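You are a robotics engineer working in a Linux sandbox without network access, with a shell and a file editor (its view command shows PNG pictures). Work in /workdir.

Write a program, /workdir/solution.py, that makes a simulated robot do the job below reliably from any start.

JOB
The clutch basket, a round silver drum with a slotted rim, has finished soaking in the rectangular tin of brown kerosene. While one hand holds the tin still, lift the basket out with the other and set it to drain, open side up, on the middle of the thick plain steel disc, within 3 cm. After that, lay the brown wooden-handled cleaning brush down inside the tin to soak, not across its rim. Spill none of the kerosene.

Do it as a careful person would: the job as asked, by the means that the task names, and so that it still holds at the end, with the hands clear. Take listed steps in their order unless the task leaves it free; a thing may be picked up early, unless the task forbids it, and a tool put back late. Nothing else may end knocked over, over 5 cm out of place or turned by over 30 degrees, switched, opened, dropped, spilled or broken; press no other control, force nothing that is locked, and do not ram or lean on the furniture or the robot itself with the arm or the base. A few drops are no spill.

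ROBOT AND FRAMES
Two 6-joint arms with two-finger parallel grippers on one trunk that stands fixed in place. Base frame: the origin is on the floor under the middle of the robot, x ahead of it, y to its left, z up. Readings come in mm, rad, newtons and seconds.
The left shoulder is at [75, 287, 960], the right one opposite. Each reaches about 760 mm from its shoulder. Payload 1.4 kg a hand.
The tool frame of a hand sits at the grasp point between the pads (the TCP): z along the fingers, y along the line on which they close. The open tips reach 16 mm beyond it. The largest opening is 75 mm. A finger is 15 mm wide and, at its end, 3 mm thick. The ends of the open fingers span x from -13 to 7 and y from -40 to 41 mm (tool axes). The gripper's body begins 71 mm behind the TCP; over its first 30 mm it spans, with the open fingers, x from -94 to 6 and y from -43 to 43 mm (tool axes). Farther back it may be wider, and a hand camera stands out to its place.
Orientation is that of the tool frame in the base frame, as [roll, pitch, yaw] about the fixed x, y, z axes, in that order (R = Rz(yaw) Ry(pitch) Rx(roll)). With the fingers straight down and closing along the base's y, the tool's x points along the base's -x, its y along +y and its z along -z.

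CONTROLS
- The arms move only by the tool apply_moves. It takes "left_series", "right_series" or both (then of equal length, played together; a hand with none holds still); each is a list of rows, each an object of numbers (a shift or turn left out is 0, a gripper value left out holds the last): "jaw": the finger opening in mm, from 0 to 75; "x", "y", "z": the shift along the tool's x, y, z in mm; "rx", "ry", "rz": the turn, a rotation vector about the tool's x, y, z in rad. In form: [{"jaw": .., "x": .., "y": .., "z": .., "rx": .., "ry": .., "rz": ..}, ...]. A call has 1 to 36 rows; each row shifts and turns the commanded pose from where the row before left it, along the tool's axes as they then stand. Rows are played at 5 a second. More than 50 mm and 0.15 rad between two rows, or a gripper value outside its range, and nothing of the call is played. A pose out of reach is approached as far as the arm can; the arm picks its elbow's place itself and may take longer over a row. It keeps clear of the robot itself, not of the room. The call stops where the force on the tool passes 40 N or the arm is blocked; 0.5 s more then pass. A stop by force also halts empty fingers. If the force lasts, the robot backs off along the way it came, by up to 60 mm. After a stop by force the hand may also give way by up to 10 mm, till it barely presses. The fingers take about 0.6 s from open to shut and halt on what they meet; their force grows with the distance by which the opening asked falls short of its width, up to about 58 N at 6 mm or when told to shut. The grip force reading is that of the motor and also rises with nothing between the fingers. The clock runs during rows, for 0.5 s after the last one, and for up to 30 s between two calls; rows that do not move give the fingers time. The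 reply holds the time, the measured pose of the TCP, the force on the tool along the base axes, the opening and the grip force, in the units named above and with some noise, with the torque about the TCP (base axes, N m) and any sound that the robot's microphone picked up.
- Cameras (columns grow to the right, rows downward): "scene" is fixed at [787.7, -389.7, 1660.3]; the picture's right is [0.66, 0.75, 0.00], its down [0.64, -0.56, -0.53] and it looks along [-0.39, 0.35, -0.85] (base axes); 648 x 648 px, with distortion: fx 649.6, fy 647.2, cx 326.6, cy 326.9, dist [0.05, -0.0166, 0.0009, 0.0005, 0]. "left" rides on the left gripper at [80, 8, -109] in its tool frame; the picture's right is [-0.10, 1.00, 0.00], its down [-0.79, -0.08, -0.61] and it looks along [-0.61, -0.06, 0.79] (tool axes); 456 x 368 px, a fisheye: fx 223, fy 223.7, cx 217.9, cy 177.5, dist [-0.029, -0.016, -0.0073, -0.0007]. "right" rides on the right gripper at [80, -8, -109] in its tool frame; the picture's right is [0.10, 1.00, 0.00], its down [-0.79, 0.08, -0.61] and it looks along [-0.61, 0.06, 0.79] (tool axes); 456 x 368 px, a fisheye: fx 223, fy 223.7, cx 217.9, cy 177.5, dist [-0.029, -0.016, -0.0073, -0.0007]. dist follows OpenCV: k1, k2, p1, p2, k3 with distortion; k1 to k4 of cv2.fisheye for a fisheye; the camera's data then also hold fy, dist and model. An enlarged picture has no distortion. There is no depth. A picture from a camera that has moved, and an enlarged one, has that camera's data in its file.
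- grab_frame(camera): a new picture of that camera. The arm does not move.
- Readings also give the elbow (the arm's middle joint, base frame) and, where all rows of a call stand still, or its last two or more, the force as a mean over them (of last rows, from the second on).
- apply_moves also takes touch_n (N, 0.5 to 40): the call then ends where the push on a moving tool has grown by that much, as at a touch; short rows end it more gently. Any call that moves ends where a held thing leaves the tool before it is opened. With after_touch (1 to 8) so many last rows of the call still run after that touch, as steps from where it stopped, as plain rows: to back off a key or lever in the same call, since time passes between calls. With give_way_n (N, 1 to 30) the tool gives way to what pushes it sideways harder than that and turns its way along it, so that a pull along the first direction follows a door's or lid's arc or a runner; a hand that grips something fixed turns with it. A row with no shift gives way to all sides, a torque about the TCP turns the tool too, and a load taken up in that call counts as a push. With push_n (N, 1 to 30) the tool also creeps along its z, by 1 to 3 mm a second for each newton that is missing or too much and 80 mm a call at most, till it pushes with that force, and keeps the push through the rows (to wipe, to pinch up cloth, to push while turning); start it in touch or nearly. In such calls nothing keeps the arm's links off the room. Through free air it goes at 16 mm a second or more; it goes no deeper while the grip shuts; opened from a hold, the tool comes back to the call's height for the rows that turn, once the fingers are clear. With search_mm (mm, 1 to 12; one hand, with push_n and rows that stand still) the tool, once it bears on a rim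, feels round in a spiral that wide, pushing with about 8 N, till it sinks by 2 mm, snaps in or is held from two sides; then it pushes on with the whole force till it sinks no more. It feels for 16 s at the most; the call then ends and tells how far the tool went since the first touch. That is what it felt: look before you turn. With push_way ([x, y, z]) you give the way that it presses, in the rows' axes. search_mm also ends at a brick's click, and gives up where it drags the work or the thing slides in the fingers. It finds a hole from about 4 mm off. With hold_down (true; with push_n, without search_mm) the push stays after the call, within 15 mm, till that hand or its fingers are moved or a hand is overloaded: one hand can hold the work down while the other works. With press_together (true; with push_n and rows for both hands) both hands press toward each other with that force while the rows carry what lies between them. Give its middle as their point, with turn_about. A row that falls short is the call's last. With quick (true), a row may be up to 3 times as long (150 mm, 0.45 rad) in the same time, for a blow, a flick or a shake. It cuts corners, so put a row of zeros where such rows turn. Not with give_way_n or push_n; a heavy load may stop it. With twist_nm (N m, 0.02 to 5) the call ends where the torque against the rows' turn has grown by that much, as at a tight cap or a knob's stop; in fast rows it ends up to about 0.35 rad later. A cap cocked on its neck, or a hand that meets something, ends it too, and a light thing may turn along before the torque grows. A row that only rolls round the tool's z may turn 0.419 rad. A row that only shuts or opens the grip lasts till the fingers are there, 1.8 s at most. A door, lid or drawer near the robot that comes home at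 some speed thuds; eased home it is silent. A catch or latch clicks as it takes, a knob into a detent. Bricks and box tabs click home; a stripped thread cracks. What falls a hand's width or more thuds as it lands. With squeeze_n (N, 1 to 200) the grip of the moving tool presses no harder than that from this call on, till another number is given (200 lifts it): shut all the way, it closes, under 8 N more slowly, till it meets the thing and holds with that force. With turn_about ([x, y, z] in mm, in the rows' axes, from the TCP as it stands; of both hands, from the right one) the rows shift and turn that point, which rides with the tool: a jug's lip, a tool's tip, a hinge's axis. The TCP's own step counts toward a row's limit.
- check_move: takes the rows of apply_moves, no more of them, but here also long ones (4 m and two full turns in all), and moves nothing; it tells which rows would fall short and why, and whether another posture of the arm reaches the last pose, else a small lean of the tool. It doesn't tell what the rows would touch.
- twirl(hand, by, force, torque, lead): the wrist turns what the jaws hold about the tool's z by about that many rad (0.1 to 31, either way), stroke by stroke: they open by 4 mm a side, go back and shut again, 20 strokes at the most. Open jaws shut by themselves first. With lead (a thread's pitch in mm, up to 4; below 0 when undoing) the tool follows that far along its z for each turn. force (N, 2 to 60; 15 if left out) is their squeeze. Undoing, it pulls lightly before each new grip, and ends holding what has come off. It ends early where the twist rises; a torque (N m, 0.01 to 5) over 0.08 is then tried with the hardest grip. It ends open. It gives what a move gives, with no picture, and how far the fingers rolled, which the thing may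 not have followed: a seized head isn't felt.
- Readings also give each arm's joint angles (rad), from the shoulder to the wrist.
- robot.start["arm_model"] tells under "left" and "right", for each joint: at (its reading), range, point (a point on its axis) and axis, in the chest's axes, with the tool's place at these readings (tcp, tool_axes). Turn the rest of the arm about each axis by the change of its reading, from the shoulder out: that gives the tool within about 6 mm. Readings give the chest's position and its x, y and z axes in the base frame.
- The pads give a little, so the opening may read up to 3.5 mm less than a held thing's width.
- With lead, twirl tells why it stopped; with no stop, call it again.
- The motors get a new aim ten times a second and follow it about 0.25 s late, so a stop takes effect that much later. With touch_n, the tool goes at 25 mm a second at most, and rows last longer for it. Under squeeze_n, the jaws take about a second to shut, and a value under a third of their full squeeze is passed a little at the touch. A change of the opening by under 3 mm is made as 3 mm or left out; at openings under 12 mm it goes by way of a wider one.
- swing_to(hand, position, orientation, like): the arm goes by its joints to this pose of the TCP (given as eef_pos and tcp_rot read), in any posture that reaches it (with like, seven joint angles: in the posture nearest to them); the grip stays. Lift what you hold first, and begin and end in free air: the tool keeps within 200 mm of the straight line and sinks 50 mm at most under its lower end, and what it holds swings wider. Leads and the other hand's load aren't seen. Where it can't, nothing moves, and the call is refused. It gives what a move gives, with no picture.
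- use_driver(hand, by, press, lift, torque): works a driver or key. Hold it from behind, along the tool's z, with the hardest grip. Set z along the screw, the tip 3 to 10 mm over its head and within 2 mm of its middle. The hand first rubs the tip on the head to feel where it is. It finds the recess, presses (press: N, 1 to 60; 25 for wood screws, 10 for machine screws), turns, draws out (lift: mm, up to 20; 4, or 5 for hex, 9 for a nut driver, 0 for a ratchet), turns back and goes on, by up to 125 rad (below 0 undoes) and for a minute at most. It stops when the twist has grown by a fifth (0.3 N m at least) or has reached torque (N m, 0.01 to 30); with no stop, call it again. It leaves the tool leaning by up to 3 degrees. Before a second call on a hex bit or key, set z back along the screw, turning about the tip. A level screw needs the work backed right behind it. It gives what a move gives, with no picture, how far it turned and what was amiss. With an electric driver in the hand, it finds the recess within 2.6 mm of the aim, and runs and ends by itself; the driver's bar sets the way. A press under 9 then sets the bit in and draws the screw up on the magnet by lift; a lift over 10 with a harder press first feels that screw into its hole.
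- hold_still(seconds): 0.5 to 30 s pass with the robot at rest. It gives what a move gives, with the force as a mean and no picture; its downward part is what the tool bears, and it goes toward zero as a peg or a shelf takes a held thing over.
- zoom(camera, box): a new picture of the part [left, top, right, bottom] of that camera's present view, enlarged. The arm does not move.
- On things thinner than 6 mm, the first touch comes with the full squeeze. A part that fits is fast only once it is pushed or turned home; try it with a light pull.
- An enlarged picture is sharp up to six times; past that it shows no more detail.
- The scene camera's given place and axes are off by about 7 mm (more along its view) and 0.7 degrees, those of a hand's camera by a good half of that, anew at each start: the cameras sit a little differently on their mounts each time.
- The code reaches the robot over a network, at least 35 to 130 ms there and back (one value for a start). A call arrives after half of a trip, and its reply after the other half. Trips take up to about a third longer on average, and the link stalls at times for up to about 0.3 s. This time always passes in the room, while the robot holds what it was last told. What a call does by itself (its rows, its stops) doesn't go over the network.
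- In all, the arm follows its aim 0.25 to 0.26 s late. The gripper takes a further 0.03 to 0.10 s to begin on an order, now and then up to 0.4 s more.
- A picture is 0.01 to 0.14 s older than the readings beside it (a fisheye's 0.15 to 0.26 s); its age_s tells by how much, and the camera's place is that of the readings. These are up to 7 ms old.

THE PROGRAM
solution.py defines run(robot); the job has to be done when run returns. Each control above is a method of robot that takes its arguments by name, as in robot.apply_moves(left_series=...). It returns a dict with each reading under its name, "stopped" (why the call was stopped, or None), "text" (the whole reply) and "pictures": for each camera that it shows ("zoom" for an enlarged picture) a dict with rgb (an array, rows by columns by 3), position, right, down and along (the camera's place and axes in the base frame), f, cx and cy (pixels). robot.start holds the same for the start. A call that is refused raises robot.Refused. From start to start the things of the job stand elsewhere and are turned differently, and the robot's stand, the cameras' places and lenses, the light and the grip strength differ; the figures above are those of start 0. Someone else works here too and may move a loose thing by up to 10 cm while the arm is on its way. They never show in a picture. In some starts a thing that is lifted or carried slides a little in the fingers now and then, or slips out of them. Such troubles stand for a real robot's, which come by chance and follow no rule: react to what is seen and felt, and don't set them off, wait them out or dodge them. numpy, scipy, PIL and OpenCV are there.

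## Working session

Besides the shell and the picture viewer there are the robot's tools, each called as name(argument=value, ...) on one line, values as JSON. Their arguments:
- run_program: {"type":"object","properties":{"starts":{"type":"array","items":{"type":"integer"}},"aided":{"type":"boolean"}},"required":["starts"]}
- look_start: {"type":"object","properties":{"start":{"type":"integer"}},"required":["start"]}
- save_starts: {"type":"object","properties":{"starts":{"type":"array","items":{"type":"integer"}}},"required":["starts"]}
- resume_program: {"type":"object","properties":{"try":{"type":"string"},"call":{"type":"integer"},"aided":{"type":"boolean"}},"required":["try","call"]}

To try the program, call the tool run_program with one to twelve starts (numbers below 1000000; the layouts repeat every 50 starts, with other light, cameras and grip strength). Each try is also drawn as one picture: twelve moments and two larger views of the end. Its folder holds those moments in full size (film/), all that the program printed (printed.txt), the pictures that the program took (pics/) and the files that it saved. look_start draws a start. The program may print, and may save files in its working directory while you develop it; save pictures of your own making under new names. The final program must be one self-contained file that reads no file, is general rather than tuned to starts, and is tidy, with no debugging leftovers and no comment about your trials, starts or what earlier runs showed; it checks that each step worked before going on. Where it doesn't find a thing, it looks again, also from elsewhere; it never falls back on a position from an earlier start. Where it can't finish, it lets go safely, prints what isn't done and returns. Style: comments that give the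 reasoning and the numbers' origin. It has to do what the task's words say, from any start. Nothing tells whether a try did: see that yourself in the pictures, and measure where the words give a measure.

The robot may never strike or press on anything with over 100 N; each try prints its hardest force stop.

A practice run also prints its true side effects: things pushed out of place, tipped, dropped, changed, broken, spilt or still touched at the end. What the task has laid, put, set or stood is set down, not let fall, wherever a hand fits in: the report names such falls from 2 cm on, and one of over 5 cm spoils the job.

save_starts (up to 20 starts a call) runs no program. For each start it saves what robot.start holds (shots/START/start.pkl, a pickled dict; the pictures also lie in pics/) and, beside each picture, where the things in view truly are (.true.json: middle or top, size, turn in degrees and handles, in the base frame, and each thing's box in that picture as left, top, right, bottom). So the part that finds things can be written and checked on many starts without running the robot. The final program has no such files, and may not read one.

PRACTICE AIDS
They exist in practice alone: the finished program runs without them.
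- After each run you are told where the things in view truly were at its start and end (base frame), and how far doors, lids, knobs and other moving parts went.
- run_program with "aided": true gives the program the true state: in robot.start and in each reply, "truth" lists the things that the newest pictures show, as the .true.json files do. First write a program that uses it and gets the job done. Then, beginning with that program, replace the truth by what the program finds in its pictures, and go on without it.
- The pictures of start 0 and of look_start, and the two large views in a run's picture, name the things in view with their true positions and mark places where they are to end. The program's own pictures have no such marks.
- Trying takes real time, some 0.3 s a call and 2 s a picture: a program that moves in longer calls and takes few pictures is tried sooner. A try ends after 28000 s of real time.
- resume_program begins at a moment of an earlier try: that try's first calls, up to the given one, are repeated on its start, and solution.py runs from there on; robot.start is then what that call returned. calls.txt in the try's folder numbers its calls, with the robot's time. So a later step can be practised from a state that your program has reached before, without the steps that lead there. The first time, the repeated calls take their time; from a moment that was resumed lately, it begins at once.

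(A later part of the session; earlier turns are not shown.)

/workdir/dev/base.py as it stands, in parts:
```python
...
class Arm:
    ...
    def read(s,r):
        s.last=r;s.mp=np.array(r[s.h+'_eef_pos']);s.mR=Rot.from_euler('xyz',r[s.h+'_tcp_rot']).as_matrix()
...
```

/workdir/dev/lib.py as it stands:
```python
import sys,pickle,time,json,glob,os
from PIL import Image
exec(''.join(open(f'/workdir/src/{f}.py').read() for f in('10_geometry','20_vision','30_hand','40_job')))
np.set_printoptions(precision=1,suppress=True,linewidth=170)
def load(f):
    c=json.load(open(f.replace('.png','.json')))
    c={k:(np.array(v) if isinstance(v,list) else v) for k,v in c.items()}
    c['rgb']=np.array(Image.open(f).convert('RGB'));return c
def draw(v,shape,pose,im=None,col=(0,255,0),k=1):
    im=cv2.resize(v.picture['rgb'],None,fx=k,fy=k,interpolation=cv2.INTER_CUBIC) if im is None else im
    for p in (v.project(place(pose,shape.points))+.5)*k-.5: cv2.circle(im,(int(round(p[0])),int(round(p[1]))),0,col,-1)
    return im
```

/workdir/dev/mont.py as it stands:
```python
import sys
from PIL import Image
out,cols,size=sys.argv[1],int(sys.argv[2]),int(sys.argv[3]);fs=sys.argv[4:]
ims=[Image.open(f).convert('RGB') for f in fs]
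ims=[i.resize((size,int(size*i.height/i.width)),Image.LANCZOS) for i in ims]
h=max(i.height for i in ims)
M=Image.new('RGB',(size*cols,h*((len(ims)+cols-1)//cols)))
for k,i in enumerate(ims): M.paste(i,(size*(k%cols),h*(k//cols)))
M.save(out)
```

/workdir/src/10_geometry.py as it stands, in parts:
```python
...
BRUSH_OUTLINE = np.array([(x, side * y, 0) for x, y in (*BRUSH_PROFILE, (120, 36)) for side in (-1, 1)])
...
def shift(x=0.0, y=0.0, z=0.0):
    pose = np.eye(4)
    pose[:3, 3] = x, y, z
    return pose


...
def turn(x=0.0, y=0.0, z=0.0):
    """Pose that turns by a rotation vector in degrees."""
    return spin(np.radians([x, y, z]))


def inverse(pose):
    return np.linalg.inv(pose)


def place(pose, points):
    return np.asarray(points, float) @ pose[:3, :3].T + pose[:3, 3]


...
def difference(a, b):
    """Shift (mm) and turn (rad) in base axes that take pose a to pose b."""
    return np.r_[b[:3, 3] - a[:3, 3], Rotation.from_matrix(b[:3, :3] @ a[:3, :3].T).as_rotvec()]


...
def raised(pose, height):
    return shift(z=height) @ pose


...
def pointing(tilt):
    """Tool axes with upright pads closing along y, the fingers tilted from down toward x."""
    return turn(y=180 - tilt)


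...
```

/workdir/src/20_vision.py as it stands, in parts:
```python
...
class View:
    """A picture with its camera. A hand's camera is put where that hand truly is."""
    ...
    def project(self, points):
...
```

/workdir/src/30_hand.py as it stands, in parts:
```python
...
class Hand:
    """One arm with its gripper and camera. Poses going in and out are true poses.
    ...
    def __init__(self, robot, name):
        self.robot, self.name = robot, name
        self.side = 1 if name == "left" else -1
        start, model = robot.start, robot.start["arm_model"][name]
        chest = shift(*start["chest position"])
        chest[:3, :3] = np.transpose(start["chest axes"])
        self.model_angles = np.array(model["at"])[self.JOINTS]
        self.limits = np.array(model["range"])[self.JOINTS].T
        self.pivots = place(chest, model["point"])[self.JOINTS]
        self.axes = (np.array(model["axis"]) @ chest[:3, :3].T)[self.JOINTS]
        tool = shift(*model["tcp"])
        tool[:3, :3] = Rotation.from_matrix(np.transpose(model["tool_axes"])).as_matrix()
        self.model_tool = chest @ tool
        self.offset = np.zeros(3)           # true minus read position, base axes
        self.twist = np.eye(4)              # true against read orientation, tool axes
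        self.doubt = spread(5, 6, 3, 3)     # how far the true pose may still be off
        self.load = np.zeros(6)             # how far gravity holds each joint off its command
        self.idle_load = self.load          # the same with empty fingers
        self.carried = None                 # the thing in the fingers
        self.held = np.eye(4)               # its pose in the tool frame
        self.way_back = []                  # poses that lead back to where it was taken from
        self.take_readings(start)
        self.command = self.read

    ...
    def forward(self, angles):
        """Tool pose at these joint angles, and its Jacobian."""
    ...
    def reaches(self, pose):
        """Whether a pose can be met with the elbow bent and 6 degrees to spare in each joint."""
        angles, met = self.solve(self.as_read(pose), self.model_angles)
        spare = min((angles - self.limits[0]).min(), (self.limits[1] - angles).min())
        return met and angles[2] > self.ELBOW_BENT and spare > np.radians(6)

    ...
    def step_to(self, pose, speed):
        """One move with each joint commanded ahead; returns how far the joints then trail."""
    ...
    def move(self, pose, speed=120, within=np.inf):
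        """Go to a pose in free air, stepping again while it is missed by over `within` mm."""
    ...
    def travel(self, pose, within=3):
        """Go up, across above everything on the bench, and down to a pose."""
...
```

```bash
cd /workdir; cat > dev/x.py <<'E'
from lib import *
from scipy.optimize import least_squares
for s in(5,8,26):
    d=pickle.load(open(f'dev/sweep{s}.pkl','rb'))
    class Rb: start=d['start']
    L=Hand(Rb,'left');S=[x for x in d['shots'] if x['merit']>.3]
    for mount in(0,1):
        def res(p):
            r=[difference(L.forward(x['angles']+np.radians(p[:6]))[0]@shift(*(p[6:9]*mount))@turn(*(p[9:12]*mount)),x['true'])*[1,1,1,57,57,57] for x in S]
            return np.array(r)
        o=least_squares(lambda p:np.r_[(res(p)/[1.5,1.5,1.5,.4,.4,.4]).ravel(),p/([1.5]*6+[2.5]*3+[.3]*3)],np.zeros(12))
        print(s,o.x,'\n',res(o.x))
E
python3 dev/x.py
```

```text
5 [-0.5  1.7 -1.6  3.2  0.1  1.1  0.   0.   0.   0.   0.   0. ] 
 [[-0.   0.3 -3.2  0.3 -0.3  0. ]
 [ 0.3  3.2  3.   0.4  0.5  0.1]
 [ 1.6 -0.4  1.8 -0.1 -0.1 -0.2]
 [ 0.2 -1.7 -1.3  0.   0.4 -0.1]
 [ 1.9 -2.9  1.3  0.   0.3  0.2]]
5 [-0.5  1.7 -1.   2.6  0.1  1.1 -1.2 -0.6 -2.4  0.   0.1 -0. ] 
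 [[ 0.3  0.5 -3.2  0.3 -0.4  0. ]
 [ 0.3  3.1  2.8  0.3  0.5  0.1]
 [ 1.  -0.   1.7 -0.1 -0.2 -0.2]
 [ 0.7 -2.3 -1.5 -0.1  0.3 -0.1]
 [ 0.8 -2.6  1.2  0.1  0.2  0.2]]
8 [ 0.5 -2.9  5.  -5.9  0.4  1.2  0.   0.   0.   0.   0.   0. ] 
 [[-4.6  1.3 -3.   0.2 -1.4 -0.3]
 [ 1.8  1.6 -0.2  0.2 -0.7 -0. ]
 [-1.8 -2.7 -1.7 -0.6 -0.6  0.4]
 [ 0.1 -1.2  3.5  0.   0.1 -0.1]
 [-1.6  2.5 -1.2 -0.6 -0.1  0.4]]
8 [ 0.7 -2.6  3.2 -3.9  0.6  1.3  3.4  1.3  4.4  0.  -0.8 -0.1] 
 [[-2.4  0.8 -2.8 -0.1 -0.9 -0.4]
 [ 1.1  2.   0.2 -0.  -0.3 -0.1]
 [-1.7 -2.8 -1.3 -0.3 -0.5  0.4]
 [-0.8 -0.6  3.8  0.5 -0.  -0.1]
 [-0.5  1.9 -1.5 -0.5  0.1  0.4]]
26 [ 0.2  1.3 -1.6  1.8  1.3 -2.8  0.   0.   0.   0.   0.   0. ] 
 [[-2.1 -0.6 -2.4  0.1  0.3 -0.3]
 [ 2.2  1.9  2.4  0.5  0.6 -0.5]
 [ 0.7  2.2  0.1  0.6  0.7 -0.5]
 [-1.  -3.3  3.9  0.8 -1.6  1.4]
 [ 2.6 -1.  -0.9  0.1 -0.   0.2]
 [ 0.6 -0.9 -1.3  0.2  0.2 -0.5]
 [-0.   0.1 -0.7 -0.6  0.1  0.1]]
26 [ 0.3  0.9 -0.5  0.8  1.1 -2.6 -0.9  1.7 -1.5 -0.1  0.6  0.1] 
 [[-0.8 -1.3 -2.6  0.5 -0.2 -0.3]
 [ 1.3  2.2  1.8  0.3  0.4 -0.5]
 [ 1.   1.8 -0.5  0.5  0.6 -0.5]
 [-2.8 -1.6  3.9  0.5 -1.3  1.3]
 [ 1.4 -0.5 -0.8 -0.1 -0.1  0.2]
 [ 0.9 -1.1 -1.3 -0.1  0.1 -0.5]
 [ 0.  -0.4 -0.6 -0.4 -0.3  0.1]]
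```

```bash
cd /workdir; grep -n "10[0-9]\.[0-9] s" runs/008_start4/calls.txt | head; grep -n "18[0-9]\.[0-9] s\|19[0-9]\.[0-9] s" runs/008_start1/calls.txt; python3 - <<'E'
import pickle
st=pickle.load(open('/workdir/shots/4/start.pkl','rb'))
open('/workdir/dev/model.py','w').write('\nMODEL='+repr(st['arm_model'])+'\n')
E
cat > dev/exp3.py <<'E'

np.set_printoptions(precision=1,suppress=True,linewidth=170)
LOG=open('log.txt','w')
def note(*a): print(*a,file=LOG,flush=True)
def run(robot):
    robot.start.setdefault('arm_model',MODEL)
    L=Hand(robot,'left')
    def truth(zoom=True):
        r=robot.grab_frame(camera='scene');T={t['name'].split()[-1]:t for t in r['truth']}
        if zoom:
            c=View(r['pictures']['scene']).project(np.array([*T['tin']['centre'][:2],820.]))
            robot.zoom(camera='scene',box=[int(c[0]-110),int(c[1]-110),int(c[0]+110),int(c[1]+110)])
        note('   ',T['tin']['centre'],T['tin']['yaw'],T['brush']['centre'],T['brush']['yaw'],T['brush']['tilt'],L.opening);return T
    T=truth(False);tin=shift(*T['tin']['centre'][:2],835);br=shift(*T['brush']['centre'])@turn(z=T['brush']['yaw'])
    held=inverse(L.pose)@br
    goal=tin@turn(z=-80)@shift(6,0,-68)@inverse(held)
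    L.move(raised(goal,100),within=2);truth(False)
    for h in(80,65,50,35,20,5):
        L.step_to(raised(goal,h),40);note(h,difference(raised(goal,h),L.pose));truth(h in(65,35,5))
E
cat src/10_geometry.py src/20_vision.py src/30_hand.py dev/model.py dev/exp3.py > solution.py
```

```text
77:77 102.6 s apply_moves
78:78 102.7 s grab_frame
79:79 104.5 s apply_moves
80:80 105.7 s apply_moves
81:81 106.8 s apply_moves
82:82 108.0 s apply_moves
83:83 109.2 s apply_moves
133:133 180.7 s apply_moves
134:134 183.3 s apply_moves
135:135 183.3 s grab_frame
136:136 187.2 s apply_moves
137:137 188.2 s apply_moves
138:138 188.2 s grab_frame
139:139 189.9 s apply_moves
140:140 191.0 s apply_moves
141:141 192.4 s apply_moves
142:142 193.8 s apply_moves
143:143 194.9 s apply_moves
144:144 196.1 s apply_moves
145:145 198.6 s apply_moves
146:146 199.6 s apply_moves
```

resume_program(try="008_start4", call=77, aided=true)

```text
start 4: the program ran to its end; ended at 116 s after 21 calls; force stops 0; side effects: brush is still touched; picture: runs/010_start4/film.png
truly, at the start (base frame, mm): clutch basket middle [510.0, 70.0, 785.0], turned -90.0 degrees; kerosene wash tin middle [510.0, 70.0, 797.0], turned -90.0 degrees; steel anvil disc middle [364.0, -166.0, 773.0], turned -16.0 degrees; cleaning brush middle [504.0, 306.0, 767.0], turned -6.0 degrees; gear shift shaft middle [689.0, -92.0, 766.0], turned -90.0 degrees
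truly, at the end (base frame, mm): clutch basket middle [371.0, -166.0, 808.0], turned -90.0 degrees; kerosene wash tin middle [510.0, 70.0, 797.0], turned -90.0 degrees; steel anvil disc middle [364.0, -166.0, 773.0], turned -16.0 degrees; cleaning brush middle [514.0, 57.0, 804.0], turned -81.0 degrees; gear shift shaft middle [689.0, -92.0, 766.0], turned -90.0 degrees; cylinder head middle [917.0, 193.0, 806.0], turned -93.0 degrees; flywheel rotor middle [932.0, 26.0, 786.0], turned -90.0 degrees
truly, parts that move: main bearing ring turns from 0 (shut) to 360 (open) degrees: 0 at the start, 0 to 0 on the way, 0 at the end; lower bearing ring turns from 0 (shut) to 360 (open) degrees: 0 at the start, 0 to 0 on the way, 0 at the end; connecting rod turns from 0 (shut) to 360 (open) degrees: 0 at the start, 0 to 0 on the way, 0 at the end
```

```bash
cd /workdir; cat runs/010_start4/log.txt; python3 dev/mont.py dev/a.png 3 620 runs/010_start4/pics/*zoom*.png
```

```text
    [510.0, 70.0, 797.0] -90.0 [495.0, 90.0, 890.0] -54.0 3 20.4
    [510.0, 70.0, 797.0] -90.0 [507.0, 63.0, 866.0] -80.0 4 20.4
80 [ 0.  -1.7  5.2 -0.  -0.  -0. ]
    [510.0, 70.0, 797.0] -90.0 [509.0, 62.0, 853.0] -80.0 4 20.4
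65 [ 1.2 -1.6  2.1 -0.  -0.  -0. ]
    [510.0, 70.0, 797.0] -90.0 [510.0, 62.0, 834.0] -80.0 5 20.4
50 [ 2.6 -4.5  9.3 -0.  -0.  -0. ]
    [510.0, 70.0, 797.0] -90.0 [512.0, 59.0, 829.0] -80.0 8 20.4
35 [ 3.5 -5.3 13.8 -0.  -0.  -0. ]
    [510.0, 70.0, 797.0] -90.0 [512.0, 58.0, 820.0] -81.0 13 20.4
20 [ 4.5 -7.  15.1 -0.  -0.  -0. ]
    [510.0, 70.0, 797.0] -90.0 [513.0, 57.0, 810.0] -81.0 20 20.4
5 [ 5.5 -7.5 22.5 -0.  -0.  -0. ]
    [510.0, 70.0, 797.0] -90.0 [514.0, 57.0, 804.0] -81.0 23 20.4
```

View /workdir/dev/a.png

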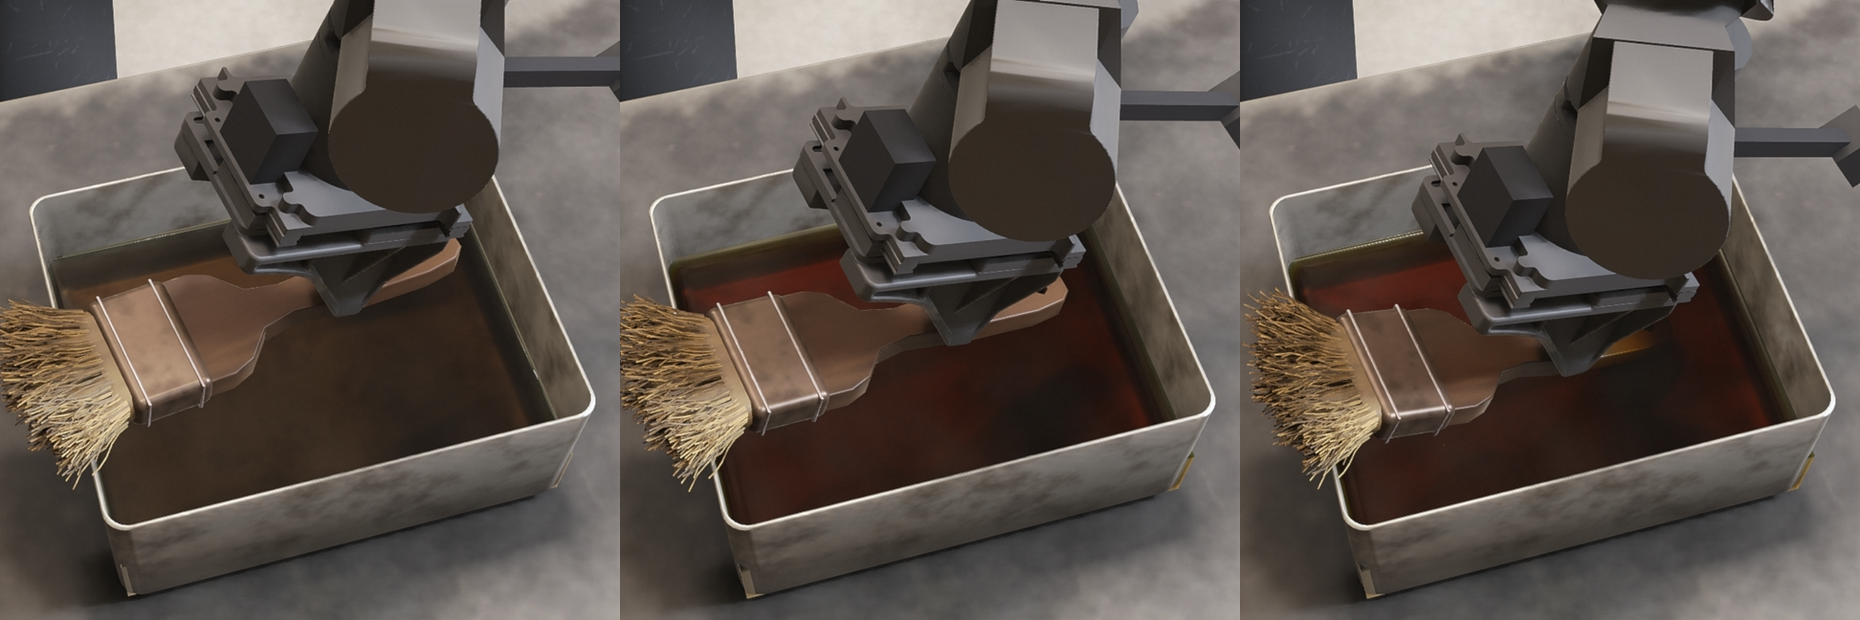

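```bash
cd /workdir; python3 - <<'E'
s=open('dev/exp3.py').read()
a=s.index("    goal=tin@")
s=s[:a]+'''    goal=tin@shift(-16,16,-55)@turn(z=-55)@inverse(held)
    L.move(raised(goal,100),within=2);T=truth(False)
    goal=shift(*(tin[:2,3]+[-16,16]-T['brush']['centre'][:2]))@goal
    L.move(raised(goal,90),within=2);truth(False)
    L.move(goal,60);truth()
    for d in(5,10,15,20,25,30):
        L.step_to(shift(0,-d)@goal,40);note('y',d,difference(shift(0,-d)@goal,L.pose));truth(d==25)
    L.move(goal,60)
    for d in(5,10,15,20,25,30):
        L.step_to(shift(d)@goal,40);note('x',d,difference(shift(d)@goal,L.pose));truth(d==25)
'''
open('dev/exp3.py','w').write(s)
E
cat src/10_geometry.py src/20_vision.py src/30_hand.py dev/model.py dev/exp3.py > solution.py
```

```text
(no output)
```

resume_program(try="008_start4", call=77, aided=true)

```text
start 4: the program ran to its end; ended at 125 s after 38 calls; force stops 0; side effects: brush is still touched; picture: runs/011_start4/film.png
truly, at the start (base frame, mm): clutch basket middle [510.0, 70.0, 785.0], turned -90.0 degrees; kerosene wash tin middle [510.0, 70.0, 797.0], turned -90.0 degrees; steel anvil disc middle [364.0, -166.0, 773.0], turned -16.0 degrees; cleaning brush middle [504.0, 306.0, 767.0], turned -6.0 degrees; gear shift shaft middle [689.0, -92.0, 766.0], turned -90.0 degrees
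truly, at the end (base frame, mm): clutch basket middle [371.0, -166.0, 808.0], turned -90.0 degrees; kerosene wash tin middle [513.0, 66.0, 797.0], turned -89.0 degrees; steel anvil disc middle [364.0, -166.0, 773.0], turned -16.0 degrees; cleaning brush middle [499.0, 84.0, 776.0], turned -56.0 degrees; gear shift shaft middle [689.0, -92.0, 766.0], turned -90.0 degrees; cylinder head middle [917.0, 193.0, 806.0], turned -93.0 degrees
```

```bash
cd /workdir; cat runs/011_start4/log.txt; python3 dev/mont.py dev/a.png 3 620 runs/011_start4/pics/*zoom*.png
```

```text
    [510.0, 70.0, 797.0] -90.0 [495.0, 90.0, 890.0] -54.0 3 20.4
    [510.0, 70.0, 797.0] -90.0 [495.0, 84.0, 879.0] -55.0 4 20.4
    [510.0, 70.0, 797.0] -90.0 [493.0, 85.0, 870.0] -55.0 3 20.4
    [510.0, 70.0, 797.0] -90.0 [494.0, 86.0, 787.0] -55.0 4 20.4
y 5 [-0.1  1.7 -0.6  0.   0.   0. ]
    [510.0, 70.0, 797.0] -90.0 [493.0, 86.0, 779.0] -55.0 3 20.4
y 10 [-0.7  5.3 -1.9  0.   0.   0. ]
    [510.0, 70.0, 797.0] -90.0 [492.0, 85.0, 777.0] -54.0 2 20.4
y 15 [-1.5  8.6 -2.8  0.   0.   0. ]
    [510.0, 70.0, 797.0] -90.0 [492.0, 84.0, 776.0] -54.0 2 20.4
y 20 [-1.3 12.5 -2.7  0.   0.   0. ]
    [510.0, 70.0, 797.0] -90.0 [492.0, 84.0, 776.0] -54.0 1 20.4
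y 25 [-1.5 16.3 -3.   0.   0.   0. ]
    [510.0, 69.0, 797.0] -90.0 [492.0, 83.0, 776.0] -54.0 1 20.4
y 30 [-1.6 17.6 -3.   0.   0.   0. ]
    [510.0, 66.0, 797.0] -89.0 [492.0, 80.0, 776.0] -54.0 1 20.4
x 5 [-2.1 -1.   0.7 -0.   0.   0. ]
    [510.0, 66.0, 797.0] -89.0 [495.0, 86.0, 781.0] -55.0 4 20.4
x 10 [-6.  -0.4 -0.1  0.   0.  -0. ]
    [510.0, 66.0, 797.0] -89.0 [495.0, 86.0, 780.0] -56.0 4 20.4
x 15 [-9.9 -0.3 -1.3 -0.   0.  -0. ]
    [510.0, 66.0, 797.0] -89.0 [496.0, 85.0, 779.0] -56.0 4 20.4
x 20 [-14.   -0.6  -2.9   0.    0.   -0. ]
    [510.0, 66.0, 797.0] -89.0 [496.0, 85.0, 777.0] -56.0 4 20.4
x 25 [-18.4  -0.2  -3.6   0.    0.1  -0. ]
    [510.0, 66.0, 797.0] -89.0 [496.0, 85.0, 776.0] -57.0 4 20.4
x 30 [-20.3  -0.6  -3.3   0.    0.1  -0. ]
    [513.0, 66.0, 797.0] -89.0 [499.0, 84.0, 776.0] -56.0 5 20.4
```

View /workdir/dev/a.png

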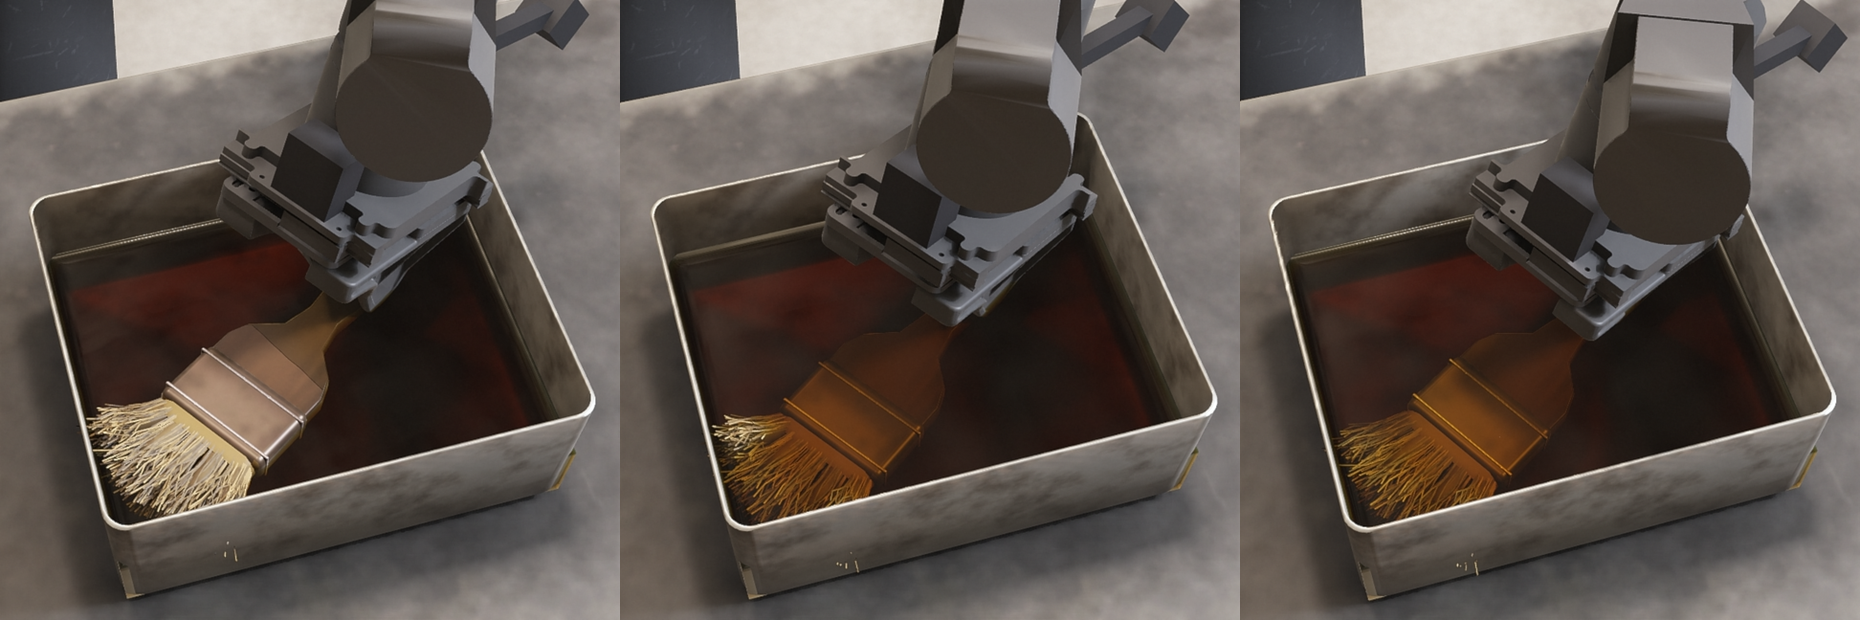

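```bash
cd /workdir; cat > dev/exp4.py <<'E'

import pickle
def run(robot):
    T={t['name'].split()[-1]:t for t in robot.start['truth']}
    brush=shift(*T['brush']['centre'][:2],772)@turn(z=T['brush']['yaw'])
    L=Hand(robot,'left');out=[]
    def shot(p,tag):
        if not L.reaches(p): print('skip',tag);return
        L.travel(p,within=3);pic=robot.grab_frame(camera='left')['pictures']['left']
        px=View(pic).project(place(brush,np.r_[BRUSH_OUTLINE,BRUSH_OUTLINE-(0,0,14)]));lo,hi=px.min(0)-20,px.max(0)+20
        box=[int(max(0,lo[0])),int(max(0,lo[1])),int(min(455,hi[0])),int(min(367,hi[1]))]
        z=robot.zoom(camera='left',box=box)['pictures']['zoom']
        out.append(dict(tag=tag,picture=dict(pic),zoom=dict(z),read=L.read,angles=L.angles,opening=L.opening))
    cam=shift(80,8,-109)
    for tag,az,tilt,back,up in(('top',-90,0,40,215),('top2',0,0,40,215),('side',-90,45,230,45),('side2',-90,25,170,110),('end',0,45,250,50)):
        p=brush@shift(17)@turn(z=az)@shift(-back,0,up);ax=pointing(tilt)
        shot(p@shift(*-place(ax,cam[:3,3]))@ax,tag)
    pickle.dump(dict(T=T,shots=out,start={k:v for k,v in robot.start.items() if k!='pictures'}),open('sweep.pkl','wb'))
E
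cat src/10_geometry.py src/20_vision.py src/30_hand.py dev/exp4.py > solution.py
```

```text
(no output)
```

run_program(starts=[17], aided=true)

```text
start 17: the program ran to its end; ended at 20 s after 16 calls; force stops 0; side effects: none; picture: runs/012_start17/film.png
truly, at the start (base frame, mm): clutch basket middle [560.0, 20.0, 785.0], turned -90.0 degrees; kerosene wash tin middle [560.0, 20.0, 797.0], turned -90.0 degrees; steel anvil disc middle [622.0, -260.0, 773.0], turned -130.0 degrees; cleaning brush middle [460.0, 300.0, 767.0], turned 2.0 degrees
truly, at the end (base frame, mm): clutch basket middle [560.0, 20.0, 785.0], turned -90.0 degrees; kerosene wash tin middle [560.0, 20.0, 797.0], turned -90.0 degrees; steel anvil disc middle [622.0, -260.0, 773.0], turned -130.0 degrees; cleaning brush middle [460.0, 300.0, 767.0], turned 2.0 degrees
skip top2
skip side
```

```bash
cd /workdir; ls runs/012_start17/pics; python3 dev/mont.py dev/a.png 3 650 runs/012_start17/pics/*zoom*.png
```

```text
000_left.json
000_left.png
000_right.json
000_right.png
000_scene.json
000_scene.png
005_left.json
005_left.png
006_zoom.json
006_zoom.png
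011_left.json
011_left.png
012_zoom.json
012_zoom.png
018_left.json
018_left.png
019_zoom.json
019_zoom.png
```

View /workdir/dev/a.png

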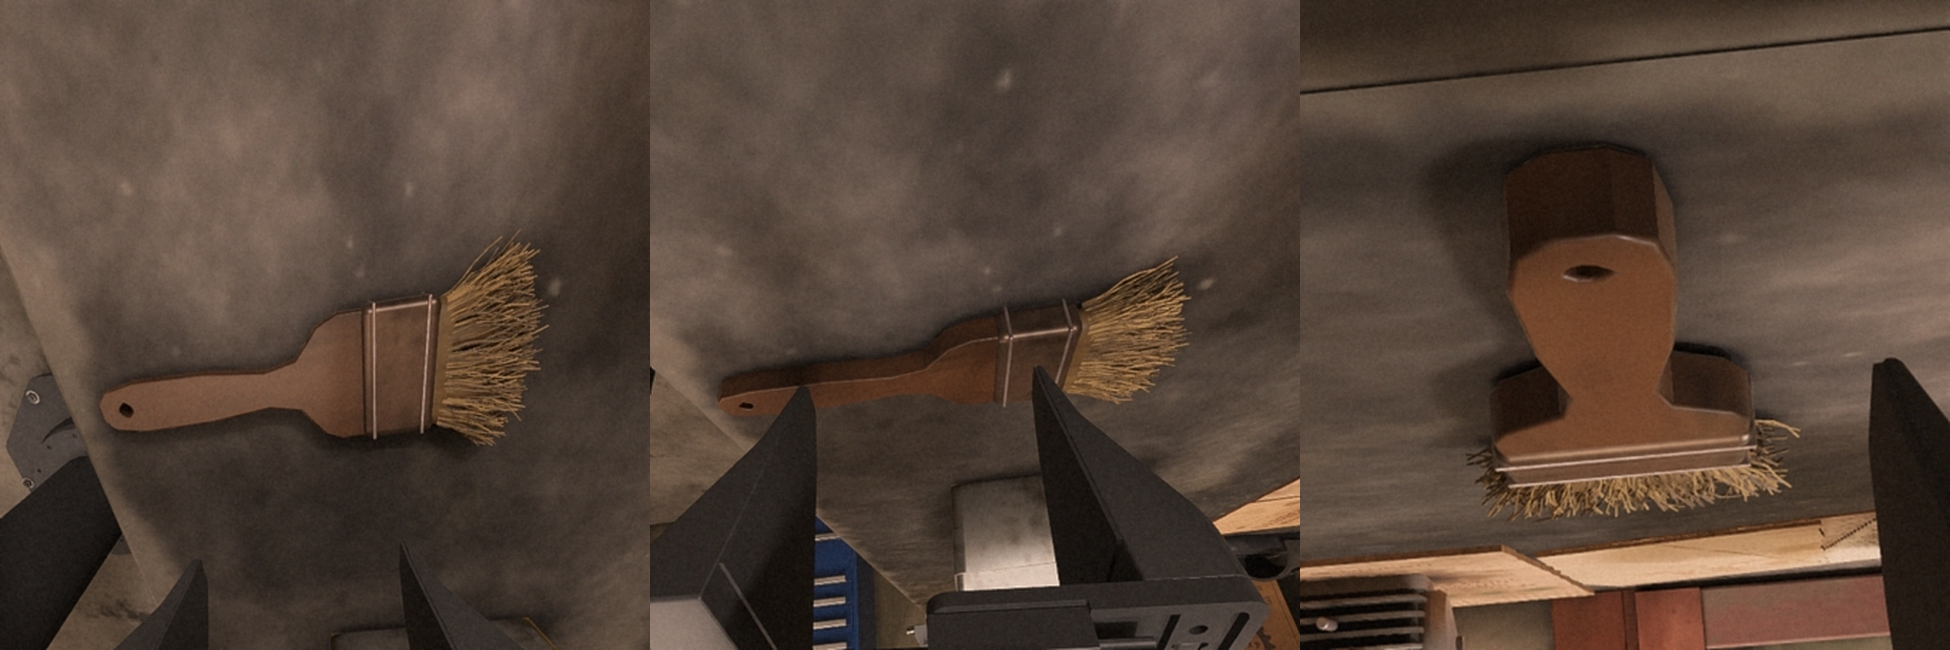

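```bash
cd /workdir; ls; ls src dev runs; wc -l src/*; cat src/10_geometry.py
```

```text
__pycache__
dev
pics
runs
shots
solution.py
src
start0
dev:
a.png
base.py
build.sh
exp1.py
exp2.py
exp3.py
exp4.py
fit.py
geo.py
kin.py
lag.py
lib.py
m0.png
m18.png
m27.png
m36.png
m9.png
model.py
mont.py
o1.txt
o2.txt
plan.py
plan2.py
src_v1
sweep.py
sweep26.pkl
sweep5.pkl
sweep8.pkl
t_plan.py
t_scene.py
tab.py
wrap.py
x.py

runs:
002_start1
004_start0
005_start0
005_start17
005_start4
005_start9
006_start17
007_start17
007_start4
007_start9
008_start1
008_start4
009_start26
009_start5
009_start8
010_start4
011_start4
012_start17

src:
10_geometry.py
20_vision.py
30_hand.py
40_job.py
  128 src/10_geometry.py
  317 src/20_vision.py
  270 src/30_hand.py
  377 src/40_job.py
 1092 total
import contextlib
import functools
import itertools
from collections import namedtuple

import cv2
import numpy as np
from scipy.spatial.transform import Rotation

# Sizes of the things in mm, measured on enlarged pictures. A thing's pose is a 4 x 4 matrix
# in the base frame, with its origin in the middle of its top.
BENCH_Z = 760.0
TIN_HALF = np.array([85.3, 105.3])      # to the middle of the rolled rim; the long side is y
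TIN_HEIGHT = 75.0
TIN_FLOOR = 3.0                         # inner floor above the bench
KEROSENE_DEPTH = 38.0                   # at most: the tips of the basket's rim stand out of it
BASKET_HEIGHT = 43.0
BASKET_RADIUS = 67.0                    # of the gear ring at its foot
TAB_RADII = (57.0, 61.5)                # the slotted rim: twelve tabs, 17 degrees wide
TAB_ANGLES = np.arange(15, 360, 30)
TAB_HEIGHT = 24.0                       # above the basket's floor
DISC_RADIUS = 59.0
DISC_HEIGHT = 26.0
BRUSH_HEIGHT = 12.0
# Half-width along the brush, from the handle's end to the ferrule; x points to the bristles.
BRUSH_PROFILE = np.array([[-86, 5], [-78, 9], [-62, 11], [-30, 11], [0, 8], [18, 10.5],
                          [30, 23], [40, 27], [84, 28]])
# With the splayed bristles, which end at 120 mm, 36 mm to each side.
BRUSH_OUTLINE = np.array([(x, side * y, 0) for x, y in (*BRUSH_PROFILE, (120, 36)) for side in (-1, 1)])

WORK_AREA = ((280, 800), (-600, 600))   # x and y of the part of the bench that the arms reach
CLEAR_Z = 900.0                         # a basket held at this height passes 25 mm over the tin


class Trouble(Exception):
    """A step cannot be finished."""


class OutOfReach(Trouble):
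    """None of the planned poses can be reached."""


# ---------------------------------------------------------------------------------- poses

def shift(x=0.0, y=0.0, z=0.0):
    pose = np.eye(4)
    pose[:3, 3] = x, y, z
    return pose


def spin(vector):
    """Pose that turns by a rotation vector (rad)."""
    pose = np.eye(4)
    pose[:3, :3] = cv2.Rodrigues(np.asarray(vector, float))[0]
    return pose


def turn(x=0.0, y=0.0, z=0.0):
    """Pose that turns by a rotation vector in degrees."""
    return spin(np.radians([x, y, z]))


def inverse(pose):
    return np.linalg.inv(pose)


def place(pose, points):
    return np.asarray(points, float) @ pose[:3, :3].T + pose[:3, 3]


def nudge(pose, step, pivot):
    """The pose turned by step[3:] about the pivot and shifted by step[:3], in base axes."""
    return shift(*(pivot + step[:3])) @ spin(step[3:]) @ shift(*-pivot) @ pose


def difference(a, b):
    """Shift (mm) and turn (rad) in base axes that take pose a to pose b."""
    return np.r_[b[:3, 3] - a[:3, 3], Rotation.from_matrix(b[:3, :3] @ a[:3, :3].T).as_rotvec()]


def between(a, b, part):
    return nudge(a, difference(a, b) * part, a[:3, 3])


def apart(a, b):
    """Level distance between two poses."""
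    return np.linalg.norm(a[:2, 3] - b[:2, 3])


def heading(pose):
    return np.degrees(np.arctan2(pose[1, 0], pose[0, 0]))


def angle(a, b):
    """Degrees by which two poses are turned against each other."""
    return np.degrees(np.linalg.norm(difference(a, b)[3:]))


def raised(pose, height):
    return shift(z=height) @ pose


def around(pose, reach):
    return [(middle - reach, middle + reach) for middle in pose[:2, 3]]


def pointing(tilt):
    """Tool axes with upright pads closing along y, the fingers tilted from down toward x."""
    return turn(y=180 - tilt)


def azimuth(tool):
    """The way that a hand faces, in degrees left of straight ahead."""
    return np.degrees(np.arctan2(-tool[0, 1], tool[1, 1]))


def beside_tin(tin, points):
    """Level distance of points from the tin's wall (below 0 inside), and height over its rim."""
    local = place(inverse(tin), points)
    over = np.abs(local[..., :2]) - TIN_HALF
    return np.linalg.norm(np.maximum(over, 0), axis=-1) + np.minimum(over.max(-1), 0), local[..., 2]


def tin_gap(tin, points):
    """Distance of points from the tin's walls."""
    level, height = beside_tin(tin, points)
    return np.hypot(level, np.maximum(height, 0))
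```

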